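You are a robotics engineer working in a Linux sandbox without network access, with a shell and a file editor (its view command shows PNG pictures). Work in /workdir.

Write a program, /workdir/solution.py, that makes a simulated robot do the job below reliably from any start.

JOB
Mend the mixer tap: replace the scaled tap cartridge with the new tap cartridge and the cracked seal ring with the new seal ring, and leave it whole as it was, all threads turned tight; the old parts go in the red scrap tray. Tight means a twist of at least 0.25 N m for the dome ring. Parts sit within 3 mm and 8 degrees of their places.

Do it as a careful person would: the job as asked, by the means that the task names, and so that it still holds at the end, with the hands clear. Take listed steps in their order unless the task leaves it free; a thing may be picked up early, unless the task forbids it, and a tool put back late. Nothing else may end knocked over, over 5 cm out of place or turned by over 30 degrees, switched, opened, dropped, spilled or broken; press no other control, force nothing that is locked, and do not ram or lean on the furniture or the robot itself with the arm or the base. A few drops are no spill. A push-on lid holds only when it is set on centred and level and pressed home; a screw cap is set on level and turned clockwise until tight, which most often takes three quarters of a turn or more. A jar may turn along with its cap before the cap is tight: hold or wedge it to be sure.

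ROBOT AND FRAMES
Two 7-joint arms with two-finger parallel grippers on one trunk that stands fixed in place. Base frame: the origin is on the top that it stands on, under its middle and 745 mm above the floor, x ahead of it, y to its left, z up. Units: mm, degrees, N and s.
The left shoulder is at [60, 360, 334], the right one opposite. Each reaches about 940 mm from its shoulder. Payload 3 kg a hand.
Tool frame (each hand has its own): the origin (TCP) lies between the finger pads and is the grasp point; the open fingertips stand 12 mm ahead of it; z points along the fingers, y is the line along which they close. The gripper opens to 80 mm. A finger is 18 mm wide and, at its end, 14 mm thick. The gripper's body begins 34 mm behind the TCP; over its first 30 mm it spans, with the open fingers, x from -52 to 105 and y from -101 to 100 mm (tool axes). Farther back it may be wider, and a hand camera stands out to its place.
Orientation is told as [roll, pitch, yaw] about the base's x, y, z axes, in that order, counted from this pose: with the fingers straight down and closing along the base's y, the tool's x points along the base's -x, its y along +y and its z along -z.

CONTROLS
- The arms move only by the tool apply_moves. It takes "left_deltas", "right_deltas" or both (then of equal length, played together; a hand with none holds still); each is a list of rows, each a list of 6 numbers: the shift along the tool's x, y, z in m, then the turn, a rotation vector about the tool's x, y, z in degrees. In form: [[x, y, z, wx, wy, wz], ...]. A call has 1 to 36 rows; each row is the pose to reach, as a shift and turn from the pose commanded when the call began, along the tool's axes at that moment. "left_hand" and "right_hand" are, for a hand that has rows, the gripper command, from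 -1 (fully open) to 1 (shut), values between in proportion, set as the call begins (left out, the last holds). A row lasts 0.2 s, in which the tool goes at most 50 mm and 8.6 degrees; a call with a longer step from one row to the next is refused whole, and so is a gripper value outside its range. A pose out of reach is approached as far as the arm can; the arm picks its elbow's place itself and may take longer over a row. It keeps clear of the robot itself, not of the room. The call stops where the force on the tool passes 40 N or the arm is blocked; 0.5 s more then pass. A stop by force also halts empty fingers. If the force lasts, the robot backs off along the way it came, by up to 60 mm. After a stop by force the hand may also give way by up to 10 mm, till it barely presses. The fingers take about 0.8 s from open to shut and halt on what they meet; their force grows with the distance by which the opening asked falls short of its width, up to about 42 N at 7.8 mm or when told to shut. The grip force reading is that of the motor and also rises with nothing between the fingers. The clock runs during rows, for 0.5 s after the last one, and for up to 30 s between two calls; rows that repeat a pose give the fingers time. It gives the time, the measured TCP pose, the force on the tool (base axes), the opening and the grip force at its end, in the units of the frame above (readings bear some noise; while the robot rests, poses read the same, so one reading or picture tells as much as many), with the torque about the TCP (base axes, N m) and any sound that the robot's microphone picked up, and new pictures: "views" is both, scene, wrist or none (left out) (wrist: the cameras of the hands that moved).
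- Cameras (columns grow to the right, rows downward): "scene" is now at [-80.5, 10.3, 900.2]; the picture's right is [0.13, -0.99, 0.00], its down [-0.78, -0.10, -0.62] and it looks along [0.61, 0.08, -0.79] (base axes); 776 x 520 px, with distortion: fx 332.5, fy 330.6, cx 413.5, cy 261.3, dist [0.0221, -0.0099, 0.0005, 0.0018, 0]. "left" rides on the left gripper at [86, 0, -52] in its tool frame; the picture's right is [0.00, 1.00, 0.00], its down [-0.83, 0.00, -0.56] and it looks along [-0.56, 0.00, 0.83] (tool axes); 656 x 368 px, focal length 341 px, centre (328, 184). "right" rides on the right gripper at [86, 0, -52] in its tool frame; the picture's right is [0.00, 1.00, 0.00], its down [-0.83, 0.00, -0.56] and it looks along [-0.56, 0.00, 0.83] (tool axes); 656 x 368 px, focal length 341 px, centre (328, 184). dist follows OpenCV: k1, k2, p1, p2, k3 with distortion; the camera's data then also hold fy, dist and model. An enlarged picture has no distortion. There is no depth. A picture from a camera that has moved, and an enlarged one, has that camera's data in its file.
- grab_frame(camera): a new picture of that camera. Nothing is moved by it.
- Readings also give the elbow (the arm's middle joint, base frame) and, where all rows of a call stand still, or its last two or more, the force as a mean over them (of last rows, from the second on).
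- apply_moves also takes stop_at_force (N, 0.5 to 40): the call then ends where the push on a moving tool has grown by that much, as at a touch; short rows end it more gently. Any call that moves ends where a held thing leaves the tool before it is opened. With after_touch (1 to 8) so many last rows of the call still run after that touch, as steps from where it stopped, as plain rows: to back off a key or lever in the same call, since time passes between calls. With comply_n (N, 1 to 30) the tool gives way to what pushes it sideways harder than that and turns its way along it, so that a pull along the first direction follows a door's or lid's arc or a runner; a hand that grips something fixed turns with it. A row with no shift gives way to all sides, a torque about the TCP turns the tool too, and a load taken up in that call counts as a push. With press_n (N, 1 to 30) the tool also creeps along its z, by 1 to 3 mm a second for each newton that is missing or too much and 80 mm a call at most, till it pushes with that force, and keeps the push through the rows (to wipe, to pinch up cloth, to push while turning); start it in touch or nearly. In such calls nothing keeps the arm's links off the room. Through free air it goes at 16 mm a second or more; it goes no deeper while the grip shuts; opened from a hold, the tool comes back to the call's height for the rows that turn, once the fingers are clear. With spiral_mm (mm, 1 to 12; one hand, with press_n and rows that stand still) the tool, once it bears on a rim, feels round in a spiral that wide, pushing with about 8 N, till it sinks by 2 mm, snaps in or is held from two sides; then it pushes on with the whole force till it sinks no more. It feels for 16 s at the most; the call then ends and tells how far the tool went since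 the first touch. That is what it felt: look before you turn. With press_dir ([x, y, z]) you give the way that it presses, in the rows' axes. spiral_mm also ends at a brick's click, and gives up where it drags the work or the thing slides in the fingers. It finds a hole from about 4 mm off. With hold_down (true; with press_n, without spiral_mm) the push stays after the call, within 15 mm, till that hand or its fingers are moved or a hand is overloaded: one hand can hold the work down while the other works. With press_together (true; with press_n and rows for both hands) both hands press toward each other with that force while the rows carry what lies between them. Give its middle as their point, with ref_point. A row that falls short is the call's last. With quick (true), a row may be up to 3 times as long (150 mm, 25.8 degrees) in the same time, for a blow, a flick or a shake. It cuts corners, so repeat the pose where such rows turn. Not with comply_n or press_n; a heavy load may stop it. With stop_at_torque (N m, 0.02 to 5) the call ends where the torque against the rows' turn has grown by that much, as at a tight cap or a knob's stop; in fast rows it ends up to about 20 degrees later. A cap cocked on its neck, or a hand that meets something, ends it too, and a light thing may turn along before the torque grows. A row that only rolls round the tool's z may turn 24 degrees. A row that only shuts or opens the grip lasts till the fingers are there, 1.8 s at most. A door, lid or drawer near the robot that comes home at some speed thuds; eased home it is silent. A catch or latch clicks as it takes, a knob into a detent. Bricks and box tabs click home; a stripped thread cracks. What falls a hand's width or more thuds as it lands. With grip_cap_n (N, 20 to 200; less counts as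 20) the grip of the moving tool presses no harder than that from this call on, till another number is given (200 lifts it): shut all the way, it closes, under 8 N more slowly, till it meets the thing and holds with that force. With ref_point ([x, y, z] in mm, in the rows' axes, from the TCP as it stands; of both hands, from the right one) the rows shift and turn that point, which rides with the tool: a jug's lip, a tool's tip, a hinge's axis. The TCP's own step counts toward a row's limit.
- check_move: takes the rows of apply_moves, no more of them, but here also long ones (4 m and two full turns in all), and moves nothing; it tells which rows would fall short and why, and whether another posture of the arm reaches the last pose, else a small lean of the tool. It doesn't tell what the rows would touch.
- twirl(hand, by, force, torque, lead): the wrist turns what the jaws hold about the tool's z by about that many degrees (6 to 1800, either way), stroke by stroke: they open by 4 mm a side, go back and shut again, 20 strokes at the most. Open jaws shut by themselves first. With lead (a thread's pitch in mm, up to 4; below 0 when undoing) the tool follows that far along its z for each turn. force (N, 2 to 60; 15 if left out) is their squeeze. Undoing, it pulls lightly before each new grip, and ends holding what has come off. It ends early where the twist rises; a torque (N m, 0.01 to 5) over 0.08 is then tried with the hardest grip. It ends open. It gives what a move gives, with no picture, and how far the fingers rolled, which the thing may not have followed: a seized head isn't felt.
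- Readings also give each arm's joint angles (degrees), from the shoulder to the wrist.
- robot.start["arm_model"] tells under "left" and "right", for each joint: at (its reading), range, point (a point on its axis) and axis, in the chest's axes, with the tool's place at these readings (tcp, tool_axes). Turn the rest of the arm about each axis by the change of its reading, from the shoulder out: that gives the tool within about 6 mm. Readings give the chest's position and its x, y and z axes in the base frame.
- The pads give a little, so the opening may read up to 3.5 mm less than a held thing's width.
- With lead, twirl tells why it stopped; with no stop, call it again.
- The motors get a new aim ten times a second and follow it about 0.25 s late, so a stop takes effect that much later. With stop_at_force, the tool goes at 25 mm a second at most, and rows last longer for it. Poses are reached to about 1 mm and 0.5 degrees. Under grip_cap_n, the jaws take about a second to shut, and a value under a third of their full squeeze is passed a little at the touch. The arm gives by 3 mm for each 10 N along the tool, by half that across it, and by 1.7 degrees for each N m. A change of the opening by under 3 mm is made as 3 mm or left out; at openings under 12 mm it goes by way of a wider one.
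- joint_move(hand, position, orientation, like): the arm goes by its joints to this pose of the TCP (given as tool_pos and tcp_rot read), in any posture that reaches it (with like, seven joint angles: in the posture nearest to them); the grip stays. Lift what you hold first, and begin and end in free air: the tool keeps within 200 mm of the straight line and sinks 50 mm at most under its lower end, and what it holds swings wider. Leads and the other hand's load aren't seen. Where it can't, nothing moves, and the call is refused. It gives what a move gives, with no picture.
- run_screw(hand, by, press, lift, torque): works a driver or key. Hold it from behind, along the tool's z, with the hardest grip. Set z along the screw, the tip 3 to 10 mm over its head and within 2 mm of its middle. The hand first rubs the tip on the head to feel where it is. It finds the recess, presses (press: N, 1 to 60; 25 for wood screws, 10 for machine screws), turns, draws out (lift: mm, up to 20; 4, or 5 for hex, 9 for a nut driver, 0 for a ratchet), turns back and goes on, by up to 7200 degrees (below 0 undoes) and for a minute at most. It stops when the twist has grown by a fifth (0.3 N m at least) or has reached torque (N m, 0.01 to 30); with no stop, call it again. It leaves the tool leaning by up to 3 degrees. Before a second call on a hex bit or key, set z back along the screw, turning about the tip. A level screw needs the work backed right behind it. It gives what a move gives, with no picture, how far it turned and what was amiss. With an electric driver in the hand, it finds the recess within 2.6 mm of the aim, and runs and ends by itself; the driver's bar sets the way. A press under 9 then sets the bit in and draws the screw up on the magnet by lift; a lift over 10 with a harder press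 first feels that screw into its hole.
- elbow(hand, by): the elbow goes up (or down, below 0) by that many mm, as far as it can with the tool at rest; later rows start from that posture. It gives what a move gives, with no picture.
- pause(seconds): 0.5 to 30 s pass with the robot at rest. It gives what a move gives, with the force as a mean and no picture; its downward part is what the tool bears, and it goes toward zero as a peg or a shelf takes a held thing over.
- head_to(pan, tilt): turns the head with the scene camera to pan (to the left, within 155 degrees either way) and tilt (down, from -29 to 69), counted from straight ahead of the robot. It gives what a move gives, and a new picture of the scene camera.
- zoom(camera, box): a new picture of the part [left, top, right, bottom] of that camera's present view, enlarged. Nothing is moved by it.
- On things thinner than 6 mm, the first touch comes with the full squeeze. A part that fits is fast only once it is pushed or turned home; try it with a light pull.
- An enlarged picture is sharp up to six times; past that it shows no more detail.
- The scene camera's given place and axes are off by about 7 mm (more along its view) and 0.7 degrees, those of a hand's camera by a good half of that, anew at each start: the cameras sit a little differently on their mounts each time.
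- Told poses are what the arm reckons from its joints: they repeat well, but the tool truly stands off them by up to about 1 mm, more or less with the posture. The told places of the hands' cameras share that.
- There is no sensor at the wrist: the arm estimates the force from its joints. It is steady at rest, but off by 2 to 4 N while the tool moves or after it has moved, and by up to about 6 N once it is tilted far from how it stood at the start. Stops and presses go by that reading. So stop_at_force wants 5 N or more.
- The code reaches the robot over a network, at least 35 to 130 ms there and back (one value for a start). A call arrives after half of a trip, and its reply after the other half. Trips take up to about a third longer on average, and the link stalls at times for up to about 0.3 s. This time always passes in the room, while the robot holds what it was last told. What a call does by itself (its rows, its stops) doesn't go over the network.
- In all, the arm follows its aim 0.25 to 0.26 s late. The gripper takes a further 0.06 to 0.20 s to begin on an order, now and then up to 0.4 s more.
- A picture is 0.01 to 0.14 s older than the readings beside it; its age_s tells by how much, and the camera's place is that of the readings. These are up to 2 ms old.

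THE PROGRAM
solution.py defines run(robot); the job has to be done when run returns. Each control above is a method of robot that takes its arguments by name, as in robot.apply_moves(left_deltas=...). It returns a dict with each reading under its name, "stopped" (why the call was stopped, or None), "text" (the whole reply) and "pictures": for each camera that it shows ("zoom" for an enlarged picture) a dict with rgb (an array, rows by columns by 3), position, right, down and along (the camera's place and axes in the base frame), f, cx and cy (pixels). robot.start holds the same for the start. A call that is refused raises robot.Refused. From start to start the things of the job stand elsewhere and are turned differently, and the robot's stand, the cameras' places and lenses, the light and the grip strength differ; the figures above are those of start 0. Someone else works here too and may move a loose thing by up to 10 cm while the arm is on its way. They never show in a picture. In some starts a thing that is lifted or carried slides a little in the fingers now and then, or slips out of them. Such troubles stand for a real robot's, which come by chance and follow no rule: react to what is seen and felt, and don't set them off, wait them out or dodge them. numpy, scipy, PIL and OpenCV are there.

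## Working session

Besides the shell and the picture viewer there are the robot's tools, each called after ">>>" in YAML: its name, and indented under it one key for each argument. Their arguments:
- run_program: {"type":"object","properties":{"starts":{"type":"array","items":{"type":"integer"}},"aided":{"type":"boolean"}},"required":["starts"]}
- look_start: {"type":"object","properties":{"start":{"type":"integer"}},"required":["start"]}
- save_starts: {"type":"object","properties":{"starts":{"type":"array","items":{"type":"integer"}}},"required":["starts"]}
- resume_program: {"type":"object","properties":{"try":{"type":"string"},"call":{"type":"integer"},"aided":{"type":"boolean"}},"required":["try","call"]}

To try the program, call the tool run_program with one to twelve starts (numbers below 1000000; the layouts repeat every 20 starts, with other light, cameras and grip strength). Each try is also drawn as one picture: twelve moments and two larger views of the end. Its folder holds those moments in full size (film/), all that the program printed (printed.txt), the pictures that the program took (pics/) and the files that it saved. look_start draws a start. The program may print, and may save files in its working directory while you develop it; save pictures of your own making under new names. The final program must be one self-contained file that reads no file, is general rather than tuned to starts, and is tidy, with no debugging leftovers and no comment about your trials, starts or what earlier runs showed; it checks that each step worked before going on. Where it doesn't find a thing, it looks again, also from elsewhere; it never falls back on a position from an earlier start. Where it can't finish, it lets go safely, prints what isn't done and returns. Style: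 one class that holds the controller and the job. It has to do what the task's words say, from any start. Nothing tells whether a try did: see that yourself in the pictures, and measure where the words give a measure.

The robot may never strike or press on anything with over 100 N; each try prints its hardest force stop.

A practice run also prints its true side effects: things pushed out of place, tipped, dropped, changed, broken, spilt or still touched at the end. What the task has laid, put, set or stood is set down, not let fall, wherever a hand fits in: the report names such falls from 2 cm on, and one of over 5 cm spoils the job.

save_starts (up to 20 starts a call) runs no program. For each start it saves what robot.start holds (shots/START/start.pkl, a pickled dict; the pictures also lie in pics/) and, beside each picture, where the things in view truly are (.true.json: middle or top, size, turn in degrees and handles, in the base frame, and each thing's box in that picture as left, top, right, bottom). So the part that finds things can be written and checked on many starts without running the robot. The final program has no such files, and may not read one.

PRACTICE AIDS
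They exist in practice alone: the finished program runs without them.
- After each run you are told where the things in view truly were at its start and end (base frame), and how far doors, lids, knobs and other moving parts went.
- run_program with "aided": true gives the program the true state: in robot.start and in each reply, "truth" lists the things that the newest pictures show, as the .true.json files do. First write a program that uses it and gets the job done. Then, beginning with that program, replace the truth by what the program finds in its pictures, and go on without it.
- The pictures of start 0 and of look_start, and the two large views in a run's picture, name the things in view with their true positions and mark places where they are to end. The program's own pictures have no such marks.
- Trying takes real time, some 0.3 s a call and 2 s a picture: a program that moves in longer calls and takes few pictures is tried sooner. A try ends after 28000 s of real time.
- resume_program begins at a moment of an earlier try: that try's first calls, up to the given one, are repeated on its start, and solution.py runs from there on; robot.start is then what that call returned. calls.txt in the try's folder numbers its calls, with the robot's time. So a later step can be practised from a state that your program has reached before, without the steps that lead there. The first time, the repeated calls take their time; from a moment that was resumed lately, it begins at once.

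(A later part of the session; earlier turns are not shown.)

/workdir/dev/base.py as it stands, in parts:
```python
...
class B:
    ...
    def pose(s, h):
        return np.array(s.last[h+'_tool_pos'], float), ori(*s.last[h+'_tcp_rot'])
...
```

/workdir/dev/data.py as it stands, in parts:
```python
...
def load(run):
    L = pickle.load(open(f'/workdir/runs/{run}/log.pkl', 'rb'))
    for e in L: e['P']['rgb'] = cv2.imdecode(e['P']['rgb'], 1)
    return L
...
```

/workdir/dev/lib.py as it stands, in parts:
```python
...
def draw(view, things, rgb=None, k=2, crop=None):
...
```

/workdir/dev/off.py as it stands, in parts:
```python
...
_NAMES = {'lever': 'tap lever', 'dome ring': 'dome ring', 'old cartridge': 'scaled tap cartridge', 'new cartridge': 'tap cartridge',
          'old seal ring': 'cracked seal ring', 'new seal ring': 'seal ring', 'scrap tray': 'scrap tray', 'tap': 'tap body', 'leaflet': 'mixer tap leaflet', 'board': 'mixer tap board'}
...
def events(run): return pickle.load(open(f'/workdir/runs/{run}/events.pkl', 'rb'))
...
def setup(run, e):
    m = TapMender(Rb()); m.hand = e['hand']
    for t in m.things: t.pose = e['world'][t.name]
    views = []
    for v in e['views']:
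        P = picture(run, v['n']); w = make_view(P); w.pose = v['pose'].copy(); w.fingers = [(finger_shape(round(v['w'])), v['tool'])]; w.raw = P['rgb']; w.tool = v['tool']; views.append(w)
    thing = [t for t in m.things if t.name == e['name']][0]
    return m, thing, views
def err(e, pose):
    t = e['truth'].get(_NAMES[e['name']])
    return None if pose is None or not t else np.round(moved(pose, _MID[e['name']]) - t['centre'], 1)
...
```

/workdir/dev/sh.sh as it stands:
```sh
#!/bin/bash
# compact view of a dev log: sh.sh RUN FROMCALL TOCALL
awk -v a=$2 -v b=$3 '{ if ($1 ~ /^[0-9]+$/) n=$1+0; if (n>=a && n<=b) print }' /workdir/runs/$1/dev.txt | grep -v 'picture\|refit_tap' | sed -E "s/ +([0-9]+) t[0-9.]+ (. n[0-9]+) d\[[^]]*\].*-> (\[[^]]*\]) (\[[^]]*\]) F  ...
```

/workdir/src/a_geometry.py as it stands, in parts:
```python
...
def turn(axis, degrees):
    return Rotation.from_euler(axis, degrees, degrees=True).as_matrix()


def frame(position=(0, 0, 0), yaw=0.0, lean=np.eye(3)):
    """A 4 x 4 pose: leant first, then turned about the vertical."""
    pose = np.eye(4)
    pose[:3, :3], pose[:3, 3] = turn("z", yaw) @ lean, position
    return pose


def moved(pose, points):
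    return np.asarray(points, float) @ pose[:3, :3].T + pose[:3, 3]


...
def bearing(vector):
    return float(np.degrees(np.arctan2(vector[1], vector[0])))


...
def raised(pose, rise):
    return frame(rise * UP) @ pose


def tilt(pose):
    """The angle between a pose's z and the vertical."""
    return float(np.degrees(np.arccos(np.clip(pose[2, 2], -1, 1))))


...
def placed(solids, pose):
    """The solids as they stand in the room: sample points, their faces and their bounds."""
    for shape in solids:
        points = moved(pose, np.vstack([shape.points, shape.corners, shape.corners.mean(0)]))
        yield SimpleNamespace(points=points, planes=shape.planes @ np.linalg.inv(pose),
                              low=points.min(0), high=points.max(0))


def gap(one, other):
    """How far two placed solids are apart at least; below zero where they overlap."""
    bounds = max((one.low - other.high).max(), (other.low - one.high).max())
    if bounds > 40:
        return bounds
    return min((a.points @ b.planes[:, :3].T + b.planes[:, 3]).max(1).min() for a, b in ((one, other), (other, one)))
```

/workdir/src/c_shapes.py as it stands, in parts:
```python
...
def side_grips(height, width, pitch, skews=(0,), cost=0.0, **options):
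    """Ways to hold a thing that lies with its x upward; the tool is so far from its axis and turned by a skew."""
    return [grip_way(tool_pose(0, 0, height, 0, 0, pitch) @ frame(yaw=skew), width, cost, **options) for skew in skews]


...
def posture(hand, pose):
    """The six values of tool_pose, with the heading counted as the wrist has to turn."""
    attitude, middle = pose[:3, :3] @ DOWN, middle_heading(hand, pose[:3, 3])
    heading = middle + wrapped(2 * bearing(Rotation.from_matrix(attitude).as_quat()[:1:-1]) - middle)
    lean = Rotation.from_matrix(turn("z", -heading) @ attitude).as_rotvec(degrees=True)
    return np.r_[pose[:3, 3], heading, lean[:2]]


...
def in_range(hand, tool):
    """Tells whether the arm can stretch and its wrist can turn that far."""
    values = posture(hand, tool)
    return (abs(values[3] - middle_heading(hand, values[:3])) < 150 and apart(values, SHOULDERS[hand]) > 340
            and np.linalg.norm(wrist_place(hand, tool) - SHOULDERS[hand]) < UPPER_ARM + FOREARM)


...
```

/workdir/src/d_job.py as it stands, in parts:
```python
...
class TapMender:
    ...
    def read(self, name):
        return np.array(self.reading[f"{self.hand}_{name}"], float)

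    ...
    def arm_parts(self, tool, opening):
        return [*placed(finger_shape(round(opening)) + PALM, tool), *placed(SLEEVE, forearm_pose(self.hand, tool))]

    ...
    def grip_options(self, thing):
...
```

```bash
cd /workdir; grep -l SHORT runs/05[56]_start*/dev.txt; cat > dev/t14.py <<'E'
exec(open('/workdir/dev/off.py').read())
import sys
run,name,k=sys.argv[1],sys.argv[2],int(sys.argv[3])
e=[e for e in events(run) if e['kind']=='spot' and e['name']==name and e['pose'] is not None][k]
m,th,vs=setup(run,e); th.pose=e['pose']; m.aim=vs[-1].tool
print(e['hand'],np.round(th.pose[:3,3]),round(tilt(th.pose)),err(e,th.pose),e['truth'].get(_NAMES[name],{}).get('tilt'), 'in tap frame',np.round(moved(np.linalg.inv(m.tap.pose),th.pose[:3,3])))
for hand in ('right','left'):
  m.hand=hand
  for cost,tool,op,way in sorted(m.grip_options(th),key=lambda o:o[0])[:int(sys.argv[4])]:
    g={t.name:min(gap(p,s) for r in (0,25,60) for p in m.arm_parts(raised(tool,r),op) for s in placed(t.bulk,t.pose)) for t in m.things if t is not th and t.pose is not None}
    print(hand,round(cost),np.round(posture(hand,tool)),in_range(hand,tool),{a:round(b,1) for a,b in g.items() if b<2})
cv2.imwrite('/workdir/v.png',np.hstack([draw(v,[(th.looks,th.pose)],v.raw,1) for v in vs[:2]])[...,::-1])
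E
python3 dev/t14.py 057_start5 'old cartridge' -2 5; cp v.png v2.png;  python3 dev/t14.py 057_start5 lever -1 5; python3 -c "
import cv2,numpy as np
cv2.imwrite('v.png',np.vstack([cv2.imread('v2.png'),cv2.imread('v.png')]))"
```

```text
right [648.  47.  33.] 88 [-0.9  0.6  2.5] 89 in tap frame [121. -86.  33.]
right 2007 [658.  59.  34.  52.   0.  -2.] True {'scrap tray': np.float64(-3.9)}
right 2011 [658.  59.  34. 232.  -0.   2.] False {'scrap tray': np.float64(-3.9)}
right 2338 [669.  73.  34. 142.  -2.  -0.] True {'scrap tray': np.float64(-6.0)}
right 2353 [669.  73.  34. -38.   2.   0.] True {'scrap tray': np.float64(-6.0)}
right 2629 [658.  59.  34.  97.  -1.  -1.] True {'scrap tray': np.float64(-6.6), 'old seal ring': np.float64(1.4)}
left 2008 [658.  59.  34.  52.   0.  -2.] True {'scrap tray': np.float64(-3.9)}
left 2010 [ 658.   59.   34. -128.   -0.    2.] True {'scrap tray': np.float64(-3.9)}
left 2338 [669.  73.  34. -38.   2.   0.] True {'scrap tray': np.float64(-6.0)}
left 2356 [ 669.   73.   34. -218.   -2.   -0.] True {'scrap tray': np.float64(-6.0)}
left 2629 [658.  59.  34.   7.   1.  -1.] True {'scrap tray': np.float64(-5.0), 'old seal ring': np.float64(1.6)}
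left [496. -82.  36.] 175 [ 0.2  0.7 -0.7] 176 in tap frame [-77. -70.  36.]
right 36 [497. -83.  28. 179.   2.   4.] True {'board': np.float64(-2.5), 'tap': np.float64(-23.0), 'dome ring': np.float64(-24.8), 'new cartridge': np.float64(-16.9), 'new seal ring': np.float64(-18.2)}
right 43 [497. -83.  28.  -1.  -2.  -4.] True {'board': np.float64(-2.5), 'tap': np.float64(-23.0), 'dome ring': np.float64(-24.8), 'new cartridge': np.float64(-16.9), 'new seal ring': np.float64(-18.2)}
right 51 [497. -83.  28. 119.  -3.   4.] True {'tap': np.float64(-7.4)}
right 69 [497. -83.  28. -61.   3.  -4.] True {'tap': np.float64(-7.4)}
right 3036 [497. -83.  28. 179.   2. -14.] True {'board': np.float64(-2.7), 'tap': np.float64(-22.8), 'dome ring': np.float64(-24.4), 'new cartridge': np.float64(-16.9), 'new seal ring': np.float64(-18.2)}
left 35 [497. -83.  28.  -1.  -2.  -4.] True {'board': np.float64(-2.5), 'tap': np.float64(-23.0), 'dome ring': np.float64(-24.8), 'new cartridge': np.float64(-16.9), 'new seal ring': np.float64(-18.2)}
left 44 [ 497.  -83.   28. -181.    2.    4.] True {'board': np.float64(-2.5), 'tap': np.float64(-23.0), 'dome ring': np.float64(-24.8), 'new cartridge': np.float64(-16.9), 'new seal ring': np.float64(-18.2)}
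left 52 [497. -83.  28. -61.   3.  -4.] True {'tap': np.float64(-7.4)}
left 70 [ 497.  -83.   28. -241.   -3.    4.] False {'tap': np.float64(-7.4)}
left 3035 [497. -83.  28.  -1.  -2.  14.] True {'board': np.float64(-2.7), 'tap': np.float64(-22.8), 'dome ring': np.float64(-24.4), 'new cartridge': np.float64(-16.9), 'new seal ring': np.float64(-18.2)}
```

View /workdir/v.png

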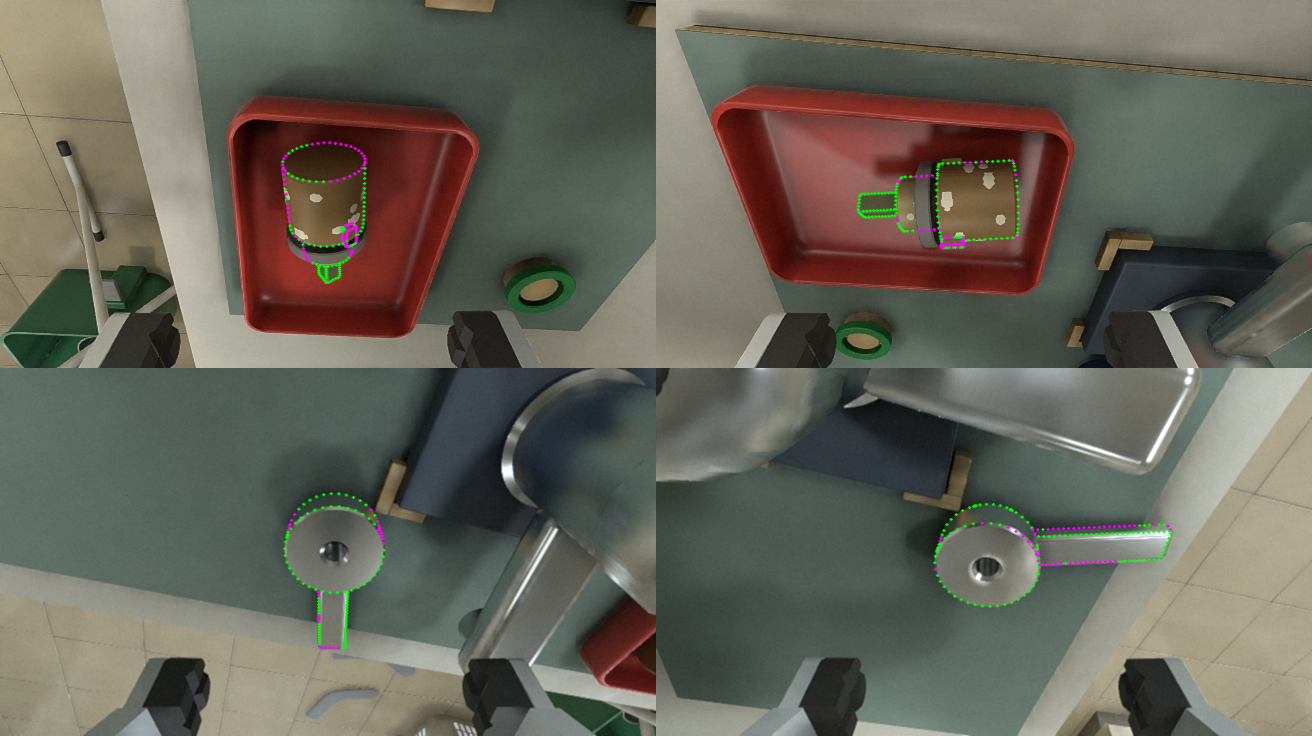

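```bash
cd /workdir; grep -v '^    ' runs/057_start0/dev.txt | cut -c1-150 | sed -n '/DROP old cart/,/refit new cart/p' | grep -v 'refit_tap\|!! fit_\|!! refit\|!! pick_up\|# refit\|# fit_\|!! scrap\|scrap tray:' | head -36; grep -h 'STOP' runs/057_start0/dev.txt | grep -v torque | cut -c1-170 | head -5
```

```text
# DROP old cartridge at [499.0, 20.2, 117.3]
  !! put_down: the old cartridge slipped out of the fingers
# free_hand (call 127 t256.9)
# recover old cartridge (call 129 t258.4)
  spot [0.8s] old cartridge: p [501.3, 19.2, 63.9] yaw 43.8 tilt 0.0 | err [-0.6, -1.9, -0.1] true yaw 42.0 tilt 0 like [0.65, 0.59] tint -0.06
  spot [6.1s] old cartridge: p [501.3, 19.6, 64.3] yaw 42.8 tilt 0.0 | err [-0.6, -1.5, 0.3] true yaw 42.0 tilt 0 like [0.55, 0.5] tint -0.06
# recover old seal ring (call 138 t269.1)
  spot [0.1s] old seal ring: p [500.6, 19.9, 96.2] yaw 42.8 tilt 0.0 | err [-0.4, -1.1, 0.2] true yaw 44.0 tilt 0 like [0.67, 0.64] tint -0.07
# scrap old cartridge (call 142 t279.4)
  spot [0.1s] old cartridge: p [501.1, 19.4, 64.0] yaw 43.5 tilt 0.0 | err [-0.9, -1.7, 0.0] true yaw 42.0 tilt 0 like [0.54, 0.69] tint 0.00
# pick_up old cartridge (call 150 t289.3)
  choose [0.0s] [501.1, 19.4, 127.5, 133.5, 0.0, 0.0]
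  confirm [0.0s] old cartridge p [501.0, 19.6, 64.0] yaw 43.5 tilt 0.0 | err [-1.0, -1.5, 0.0] true yaw 42.0 tilt 0 like 0.48
# put_down scrap tray (call 157 t299.9)
  choose [0.0s] [645.2, 60.8, 80.2, 135.6, 0.0, 0.0]
  confirm [0.0s] scrap tray p [672.2, 89.1, 11.9] yaw 45.6 tilt 0.0 | err [-1.8, -0.9, -0.6] true yaw 45.0 tilt 0 like 0.80
  check_grip [0.3s] old cartridge: True diff [-0.4, 0.2, -0.0] rot [0.2, 0.2, 0.3] like 0.40 p [645.9, 60.3, 46.4] yaw 45.1 tilt 0.7 | err [-0.5, -0.7
  spot [0.1s] old cartridge: p [646.2, 59.8, 16.0] yaw 46.5 tilt 0.0 | err [-0.7, -1.2, 0.0] true yaw 45.0 tilt 0 like [0.52, 0.55] tint -0.09
# recover old seal ring (call 168 t314.2)
  spot [0.1s] old seal ring: p [645.5, 59.7, 48.5] yaw 46.6 tilt 0.0 | err [-0.5, -1.3, 0.5] true yaw 47.0 tilt 0 like [0.57, 0.56] tint -0.09
# scrap old seal ring (call 172 t318.2)
  spot [0.1s] old seal ring: p [645.4, 59.6, 48.3] yaw 46.6 tilt 0.0 | err [-0.6, -1.4, 0.3] true yaw 47.0 tilt 0 like [0.66, 0.63] tint -0.08
# pick_up old seal ring (call 180 t326.7)
  choose [0.1s] [645.4, 59.6, 56.3, 196.6, 0.0, 0.0]
  confirm [0.0s] old seal ring p [645.4, 60.0, 48.3] yaw 46.6 tilt 0.0 | err [-0.6, -1.0, 0.3] true yaw 47.0 tilt 0 like 0.56
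# put_down scrap tray (call 187 t339.6)
  choose [0.2s] [699.5, 116.3, 29.4, 225.6, 0.0, 0.0]
  confirm [0.0s] scrap tray p [672.8, 88.8, 11.9] yaw 45.6 tilt 0.0 | err [-1.2, -1.2, -0.6] true yaw 45.0 tilt 0 like 0.61
  !! put_down: the old seal ring met something on its way down
# free_hand (call 190 t345.3)
# put_down (call 191 t348.1)
  choose [0.7s] [509.5, -113.9, 25.5, 45.0, 0.0, 0.0]
# scrap old seal ring (call 197 t366.2)
  spot [0.1s] old seal ring: p [509.2, -114.2, 12.6] yaw -105.0 tilt 0.0 | err [-0.8, -1.2, 0.6] true yaw -105.0 tilt 0 like [0.63, 0.6] tint -0.07
# pick_up old seal ring (call 206 t378.1)
  choose [0.1s] [509.2, -114.2, 24.3, 60.0, 0.0, 0.0]
    104 t223.2 r n6 d[-0.1, 0.1, 5.1, 0.1, -0.1, 0.0] {'stop_at_force': 8} -> [446.5, -135.3, 27.4] [0.1, -0.2, -164.9] F [0.1, 0.5, 0.8] T -0.04 w 49.2 g 41.5 J [18, 23,
    190 t345.3 r n15 d[-0.2, -0.1, 71.8, -0.0, -0.1, -0.0] {'stop_at_force': 12} -> [700.2, 116.8, 55.8] [-0.1, 0.3, -134.5] F [-0.5, 0.3, 0.3] T 0.03 w 35.9 g 41.8 J [24
    217 t400.8 r n15 d[-0.1, -0.0, 71.2, 0.1, 0.0, -0.0] {'stop_at_force': 12} -> [700.7, 117.4, 75.7] [0.1, 0.1, -134.3] F [0.3, 1.2, 1.0] T 0.2 w 36.3 g 42.1 J [23, 76,
    219 t406.2 r n24 d[-263.1, 21.9, -14.4, 0.0, -0.3, 159.0]  -> [698.0, 114.3, 110.5] [0.3, -0.3, -136.2] F [0.5, 0.6, -0.5] T 0.03 w 0.0 g 29.1 J [21, 71, 35, 46, -35,
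    422 t770.1 r n24 d[0.2, 0.1, 56.0, 0.1, -0.0, -0.1] {'stop_at_force': 12} -> [500.6, 19.9, 104.3] [-0.3, -0.2, -154.3] F [-1.4, -0.8, 0.4] T 0.13 w 49.2 g 41.7 J [-4,
```

```bash
cd /workdir; grep -E '^    (190|217|219|218|422|423) ' runs/057_start0/dev.txt | cut -c1-420; echo; grep -h 'STOP' runs/05[567]_start*/dev.txt | sed -E 's/.*STOP stopped in row [0-9]+ //' | cut -c1-70 | sort | uniq -c
```

```text
    190 t345.3 r n15 d[-0.2, -0.1, 71.8, -0.0, -0.1, -0.0] {'stop_at_force': 12} -> [700.2, 116.8, 55.8] [-0.1, 0.3, -134.5] F [-0.5, 0.3, 0.3] T 0.03 w 35.9 g 41.8 J [24, 77, 33, 40, -34, 68, -180] E 338  STOP stopped in row 13 (right hand): the force on the tool changed by as much as was asked; the commanded pose now  
    217 t400.8 r n15 d[-0.1, -0.0, 71.2, 0.1, 0.0, -0.0] {'stop_at_force': 12} -> [700.7, 117.4, 75.7] [0.1, 0.1, -134.3] F [0.3, 1.2, 1.0] T 0.2 w 36.3 g 42.1 J [23, 76, 35, 41, -36, 70, -179] E 347  STOP stopped in row 9 (right hand): the force on the tool changed by as much as was asked; the commanded pose now l 
    218 t404.1 r n11 d[0.0, 0.0, -20.0, 0.0, 0.0, -0.0]  -> [700.1, 116.6, 95.1] [0.3, -0.2, -134.4] F [-0.7, 1.3, -1.0] T 0.08 w 29.2 g 43.4 J [22, 73, 35, 42, -36, 72, -179] E 360   
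    219 t406.2 r n24 d[-263.1, 21.9, -14.4, 0.0, -0.3, 159.0]  -> [698.0, 114.3, 110.5] [0.3, -0.3, -136.2] F [0.5, 0.6, -0.5] T 0.03 w 0.0 g 29.1 J [21, 71, 35, 46, -35, 72, -177] E 375  STOP stopped in row 3 (right hand): the held thing left the tool; the commanded pose is now the measured one 
    422 t770.1 r n24 d[0.2, 0.1, 56.0, 0.1, -0.0, -0.1] {'stop_at_force': 12} -> [500.6, 19.9, 104.3] [-0.3, -0.2, -154.3] F [-1.4, -0.8, 0.4] T 0.13 w 49.2 g 41.7 J [-4, 36, 45, 118, -38, 42, -140] E 556  STOP stopped in row 23 (right hand): the force on the tool changed by as much as was asked; the commanded pose now  
    423 t771.1 r n1 d[0.0, 0.0, 0.0, 0.0, 0.0, 0.0] {'right_hand': -0.55} -> [500.5, 20.0, 104.2] [-0.3, -0.2, -154.3] F [-1.4, -0.2, 0.0] T 0.11 w 62.2 g 0.0 J [-4, 36, 45, 118, -38, 42, -140] E 556   

      1 (left hand): the force on the tool changed by as much as was asked; th
    112 (right hand): the force on the tool changed by as much as was asked; t
      7 (right hand): the force on the tool passed its limit at 40 N (the read
     11 (right hand): the held thing left the tool; the commanded pose is now 
     33 (right hand): the torque grew by the amount asked; the commanded pose 
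```

```bash
cd /workdir; python3 - <<'E'
import pickle,glob,re,numpy as np
s=pickle.load(open(glob.glob('shots/*/start.pkl')[0],'rb'))
am=s['arm_model']['right']
print([ (j['range']) for j in (am['joints'] if isinstance(am,dict) and 'joints' in am else am)])
for f in sorted(glob.glob('runs/05[567]_start*/dev.txt')):
    J=np.array([eval(m) for m in re.findall(r' r n.* J (\[[^]]*\])',open(f).read())])
    print(f[5:16],J.min(0),J.max(0))
E
```

```text
Traceback (most recent call last):
  File "<stdin>", line 4, in <module>
TypeError: string indices must be integers, not 'str'
```

```bash
cd /workdir; python3 - <<'E'
import pickle,glob,re,numpy as np
s=pickle.load(open(glob.glob('shots/*/start.pkl')[0],'rb'))
am=s['arm_model']['right']
print(re.findall(r"'range': (\[[^]]*\])",str(am)))
for f in sorted(glob.glob('runs/05[67]_start*/dev.txt')):
    J=np.array([eval(m) for m in re.findall(r' r n.* J (\[[^]]*\])',open(f).read())])
    print(f[5:16],J.min(0),J.max(0))
E
```

```text
['[[-164.0, 164.0]']
056_start33 [ -34   -6   -3   88  -57    4 -181] [ 49  64  79 161   2  70  94]
056_start36 [ -35   -6  -12   27  -54   10 -182] [ 53  86  61 150  10  73 109]
056_start38 [ -27   -7   -7   75  -45    5 -180] [ 53  59  53 160   5  70  90]
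056_start39 [ -33   -7  -10   70  -46    4 -181] [ 56  68  47 160   7  71  90]
056_start40 [ -30   -6   -6   25  -47   11 -182] [ 46  87  54 150   5  74 104]
056_start41 [ -38   -7   -6   31  -60   11 -181] [ 46  84  67 150   4  73 114]
056_start42 [ -20   -6  -10   70  -47    5 -180] [ 56  69  47 160   7  71  90]
056_start43 [ -13   -6  -11   53  -39   10 -177] [ 52  69  41 150   8  71 100]
056_start44 [ -26   -7   -7   70  -47    5 -180] [ 53  69  54 160   5  70  91]
056_start45 [ -37   -7   -6   32  -57   11 -180] [ 47  84  66 150   3  73  92]
056_start46 [ -32   -7   -2   70  -55    5 -180] [ 48  70  60 160   2  70  91]
056_start47 [ -23   -6   -7   76  -36    6 -180] [ 53  61  46 160   7  70  90]
057_start0/ [ -76  -11  -28   40  -46   10 -180] [ 68  77  54 154  21  77 103]
057_start1/ [-127  -23  -14   29 -137  -32 -178] [ 55  83 163 173  18  74  95]
057_start2/ [ -45   -7   -6   69  -58    4 -180] [ 52  70  68 159   3  71  89]
057_start3/ [ -17   -6   -6   52  -44   12 -177] [ 47  70  51 150   3  71 103]
057_start4/ [ -78  -24   -5   70  -63    6 -180] [ 51  70 148 160 108  87  90]
057_start5/ [-118  -63  -23   52  -54   14 -178] [ 60  71 137 150  51  91  91]
057_start6/ [ -84  -37   -5   72  -48    3 -179] [ 43  60 146 161  55  76  91]
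057_start7/ [ -67  -16   -3   75  -64    6 -180] [ 49  62  85 160  33  76  98]
```

```bash
cd /workdir; python3 - <<'E'
import pickle,glob,re,numpy as np
s=pickle.load(open(glob.glob('shots/*/start.pkl')[0],'rb'))
print(s['arm_model']['right']['range'], s['arm_model']['left']['range'])
E
for s in 36 40 41 45; do sed -n '/# scrap old seal/,/# refit new cart/p' runs/056_start$s/dev.txt | grep -A4 '# put_down' | tail -1 | cut -c1-10 >/dev/null; sed -n '/# scrap old seal/,/# refit new cart/p' runs/056_start$s/dev.txt | sed -n '/# put_down/,$p' | grep "stop_at_force': 12" | cut -c1-260; done; grep -h "force': 12}.*STOP" runs/05[56]_start*/dev.txt | sed -E 's/.* (n[0-9]+) .*-> \[[^]]*, ([-0-9.]+)\] \[.* F (\[[^]]*\]).*w ([0-9.]+).*STOP stopped in row ([0-9]+).*/\1 row \5 z \2 F \3 w \4/' | awk '{printf "%s; ", $0} END {print ""}' | cut -c1-2000
```

```text
[[-164.0, 164.0], [-99.0, 99.0], [-164.0, 164.0], [6.0, 174.0], [-164.0, 164.0], [-33.0, 179.0], [-209.0, 119.0]] [[-164.0, 164.0], [-99.0, 99.0], [-164.0, 164.0], [6.0, 174.0], [-164.0, 164.0], [-33.0, 179.0], [-209.0, 119.0]]
    141 t238.3 r n15 d[-0.0, 0.0, 71.4, -0.1, -0.1, -0.1] {'stop_at_force': 12} -> [701.4, 117.5, 33.9] [-0.1, 0.0, -134.9] F [0.9, 0.1, 0.5] T 0.01 w 17.7 g 39.9 J [25, 83, 36, 32, -38, 71, -180] E 305   
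    142 t257.6 r n15 d[0.1, 0.1, 71.2, -0.1, -0.0, 0.0] {'stop_at_force': 12} -> [702.6, 117.6, 34.1] [-0.4, 0.1, -134.9] F [-0.3, 0.7, 0.2] T -0.08 w 17.6 g 39.0 J [26, 86, 40, 28, -41, 73, -181] E 294   
    139 t229.2 r n15 d[0.0, -0.1, 71.1, 0.0, -0.0, 0.0] {'stop_at_force': 12} -> [701.9, 117.3, 34.5] [0.0, 0.0, -134.7] F [2.1, -1.5, 1.1] T 0.26 w 18.0 g 34.8 J [25, 83, 37, 32, -39, 71, -180] E 305   
    139 t242.0 r n15 d[-0.1, 0.2, 71.6, -0.1, -0.0, -0.1] {'stop_at_force': 12} -> [700.5, 117.5, 33.6] [-0.2, 0.2, -134.9] F [-0.6, 0.5, 0.0] T 0.04 w 18.7 g 26.5 J [24, 82, 38, 35, -40, 70, -180] E 311   
n24 row 24 z 105.3 F [0.5, 0.0, 1.0] w 48.9; n24 row 23 z 105.1 F [0.6, -2.5, 1.1] w 49.2; n24 row 24 z 104.1 F [-0.9, -1.0, 1.8] w 49.0; n24 row 23 z 105.6 F [-1.3, -0.5, 1.1] w 49.2; n24 row 24 z 106.8 F [1.1, -0.5, 2.2] w 48.8; n24 row 23 z 106.4 F [0.0, -0.2, 1.1] w 48.8; n24 row 24 z 104.8 F [1.0, -2.6, 0.0] w 48.8; n24 row 24 z 104.8 F [1.1, 0.2, 1.5] w 49.3; n24 row 24 z 104.5 F [-1.2, 0.6, 0.7] w 49.0; n24 row 24 z 105.0 F [-0.3, 0.9, 0.9] w 48.8; n16 row 16 z 30.4 F [-1.4, -0.6, 2.3] w 34.7; n24 row 24 z 105.8 F [-0.3, -2.0, 0.8] w 49.0; n20 row 20 z 129.5 F [-0.7, -2.4, 1.7] w 8.3; n24 row 23 z 105.4 F [-1.5, -2.9, 0.2] w 49.0; n24 row 24 z 105.0 F [0.0, 0.5, 1.8] w 48.8; n24 row 24 z 105.4 F [1.1, 1.5, 1.2] w 48.9; n24 row 24 z 105.3 F [1.4, 1.0, -0.1] w 48.9; n16 row 13 z 48.4 F [-6.0, -5.3, 15.8] w 0.0; n24 row 24 z 104.4 F [0.3, 0.2, 1.4] w 48.9; n24 row 24 z 104.9 F [1.6, -1.5, 1.8] w 48.8; n24 row 24 z 104.5 F [-0.8, 0.9, 1.4] w 48.8; n24 row 24 z 104.8 F [-0.3, 0.6, 1.1] w 49.0; n24 row 24 z 105.3 F [0.4, 1.4, 3.2] w 49.0; n24 row 24 z 104.7 F [0.1, -0.8, 0.1] w 48.9; n24 row 23 z 105.1 F [0.7, -0.1, 3.3] w 49.0; n24 row 24 z 105.0 F [-0.2, 0.5, 0.3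] w 49.3; 
```

```bash
cd /workdir; for f in runs/04[1-8]_start*/dev.txt runs/05[567]_start*/dev.txt; do sed -n '/# pick_up old seal/,/# put_down/p' $f | grep -m2 -E 'n8 d.*-14.0|n1[67] d.*-32' | sed -E 's/.*F \[[^]]*, ([-0-9.]+)\].* w ([0-9.]+) g ([0-9.]+).*/\1,\2,\3/' | tr '\n' '>'; echo -n ' '; done | fold -w 200 | head -12; echo;  dev/sh.sh 057_start0 183 187 140
```

```text
-0.1,17.8,40.7> 0.4,18.1,37.8> -1.9,18.2,30.2> -1.6,36.2,35.4>-2.1,17.8,34.1> -0.3,36.9,37.7>-0.6,17.8,36.7> -1.5,36.9,42.2>-1.2,17.4,41.9> 0.0,35.8,45.9>-1.8,17.3,45.7> -2.0,36.8,41.1>-3.0,17.6,40.9>
 -0.6,36.1,34.3> -1.4,36.0,38.0>-1.4,17.6,36.2> -0.8,17.5,42.4> 0.0,36.1,40.3>-0.8,17.4,39.1> -1.3,36.0,46.0>-1.2,17.1,46.4> -1.5,36.9,37.5>-1.3,17.8,37.2> 0.3,17.4,38.8> -1.3,37.0,47.0> -0.3,36.9,47.
7>  -3.1,36.0,46.6>-3.6,17.1,46.6> -1.2,36.0,43.6> -0.2,17.6,38.9> -2.2,17.3,46.3>-3.3,17.3,46.1> -0.1,36.3,40.7>0.0,17.4,40.8>  -0.4,36.1,35.6>-1.1,36.1,36.0> -1.3,36.8,49.2>0.3,17.3,49.4>  0.6,35.8,
45.6>-0.1,17.3,45.2> 1.1,37.0,36.6>-0.3,17.9,35.7> -1.3,37.0,31.5>0.1,18.5,28.7> -2.3,36.0,37.1>-1.6,17.5,37.4> -1.4,35.8,38.6>-0.8,17.6,37.4> -1.7,36.0,42.9>-1.8,17.2,43.2> 0.0,17.4,39.6> 0.6,37.0,39
.1>-1.5,18.0,35.4> 0.1,36.9,37.5>0.1,18.1,36.2>  -0.8,36.2,34.1>-0.4,17.6,33.1> 0.7,36.9,41.2>-1.6,17.7,40.4> -1.7,36.9,40.0>-1.6,18.1,38.8> 0.2,17.5,39.2> -0.5,37.1,32.9> -0.5,36.9,40.3> 0.2,35.9,38.
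2>-0.3,17.7,36.7> -0.5,37.0,40.1>-2.2,17.8,36.8> -1.4,17.6,38.8> 0.4,37.0,37.6>-1.3,18.0,35.5> 1.3,37.0,43.5> -1.5,37.0,34.9>0.2,18.0,30.7> -1.7,37.0,38.9>-1.4,17.8,38.6> 0.7,37.2,29.3> 2.2,35.8,38.5>
0.5,17.6,38.2> -1.3,17.7,32.9> -1.5,35.9,42.0>-1.4,35.9,41.8> 0.4,17.3,38.9>1.2,8.4,39.1> 0.1,36.8,48.9>-1.9,17.3,49.1> -1.7,37.0,32.9> -2.5,17.8,35.8> -0.6,8.5,38.3>-0.3,7.8,38.1> -1.6,35.9,42.4>-0.7
,17.4,41.7> -1.6,36.0,38.1>-1.2,17.5,38.4> 
  confirm [0.0s] old seal ring p [645.4, 60.0, 48.3] yaw 46.6 tilt 0.0 | err [-0.6, -1.0, 0.3] true yaw 47.0 tilt 0 like 0.56
184 r n6 [644.9, 60.2, 56.0] [0.2, 0.0, -163.3] F[0.6, 1.4, 0.6] w 50.0 J [12, 56, 30, 81, -33, 51, -144]   
185 r n1 [645.0, 60.1, 56.0] [0.2, 0.0, -163.3] F[0.5, 1.7, 0.4] w 35.9 J [12, 56, 30, 81, -33, 51, -144]   
186 r n8 [646.0, 59.7, 70.2] [0.2, 0.0, -163.3] F[0.7, 1.2, -1.5] w 35.9 J [12, 55, 31, 82, -32, 52, -144]   
187 r n16 [645.5, 60.4, 101.9] [0.2, 0.0, -163.3] F[-1.0, 1.4, -1.4] w 35.9 J [11, 52, 32, 82, -31, 55, -145]   
# put_down scrap tray (call 187 t339.6)
  choose [0.2s] [699.5, 116.3, 29.4, 225.6, 0.0, 0.0]
```

```bash
cd /workdir; dev/sh.sh 057_start1 419 426 170 | head; cat > dev/t15.py <<'E'
exec(open('/workdir/dev/off.py').read())
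run='057_start1'
e=[e for e in events(run) if e['kind']=='confirm' and e['name']=='new cartridge' and 411<e['views'][0]['n']<419][0]
m,th,vs=setup(run,e); th.pose=e['pose']; m.aim=vs[-1].tool
print(m.hand,{t.name:np.round(t.pose[:2,3]).tolist() for t in m.things})
for pt in ((530,160),(560,120),(500,170),(470,-110),(326,-78)):
  row=''
  for yaw in range(0,360,30):
    pose=frame((*pt,29.2),yaw,turn('x',-90))@frame((0,0,-16)); way=th.side_grips[0]
    tool=pose@frame(yaw=bearing(pose[2,:2]))@way.pose; m.held=th; m.in_hand=np.linalg.inv(tool)@pose
    g={t.name:min(gap(p,s) for p in m.arm_parts(tool,way.opening) for s in placed(t.bulk,t.pose) if s.high[2]>14) for t in m.things[1:] if t is not th}
    k=min(g,key=g.get); row+=f" {'R' if in_range('right',tool) else '-'}{k[:3]}{g[k]:.0f}"
  print(pt,row)
E
python3 dev/t15.py
```

```text
419 r n1 [469.5, 263.0, 33.0] [0.2, -17.8, 155.3] F[3.0, -1.1, -0.6] w 67.5 J [28, 70, 40, 65, -24, 59, -95]   
# put_down (call 419 t669.3)
    420 check every row is in reach
    421 check every row is in reach
    422 check every row is in reach
  choose [1.8s] [309.4, -107.8, 29.2, 150.0, 0.0, 0.0]
423 r n21 [308.9, -107.6, 104.3] [0.2, -0.2, 150.1] F[3.0, -2.0, -0.9] w 67.5 J [-25, -6, 75, 164, 18, 19, -117]   
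  check_grip [0.3s] new cartridge: True diff [-0.3, 0.0, 0.1] rot [-0.3, 12.8, -0.2] like 0.56 p [325.5, -78.0, 104.1] yaw -30.1 tilt 89.5 | err [-1.1, -0.1, -0.9] true y
425 r n15 [308.8, -107.3, 32.5] [-0.5, -13.0, 149.6] F[0.3, -0.8, -0.2] w 67.5 J [-13, 24, 43, 158, -25, 11, -96]   
426 r n5 [309.7, -107.5, 29.0] [-0.5, -12.9, 149.6] F[3.7, -1.6, 1.3] w 67.5 J [-12, 24, 42, 158, -26, 11, -95]   
right {'table': [0.0, 0.0], 'board': [502.0, 21.0], 'tap': [501.0, 21.0], 'scrap tray': [675.0, 94.0], 'leaflet': [265.0, 149.0], 'lever': [402.0, -94.0], 'dome ring': [360.0, -7.0], 'old cartridge': [648.0, 66.0], 'new cartridge': [484.0, 294.0], 'old seal ring': [700.0, 119.0], 'new seal ring': [611.0, 202.0]}
(530, 160)  -lea16 -lea-11 Rlea-15 Rlea-3 Rtap-9 Rtap-6 Rtap-18 Rscr-6 Rold-14 Rscr-9 Rnew10 -new15
(560, 120)  -new14 -boa16 Rtap-7 Rtap-26 Rtap-8 Rtap-22 Rold-19 Rtap-25 Rold-23 Rscr-2 Rold-15 -old7
(500, 170)  -lea-11 -lea-25 Rlea-38 Rlea-27 Rlea-9 Rtap0 Rtap-22 Rtap-3 Rscr-9 Rnew3 Rnew2 Rlea4
(470, -110)  -tap-17 Rtap-12 Rdom-12 Rlev-2 Rlev-4 Rlev-0 Rlev-2 Rlev12 Rtap-7 Rtap-15 Rtap-20 -tap-22
(326, -78)  -lea-12 -lea-35 Rlea-39 Rlea-10 Rlea-10 Rlea12 Rlev9 Rlev1 Rlev-9 Rdom4 Rtap-3 Rlea3
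```

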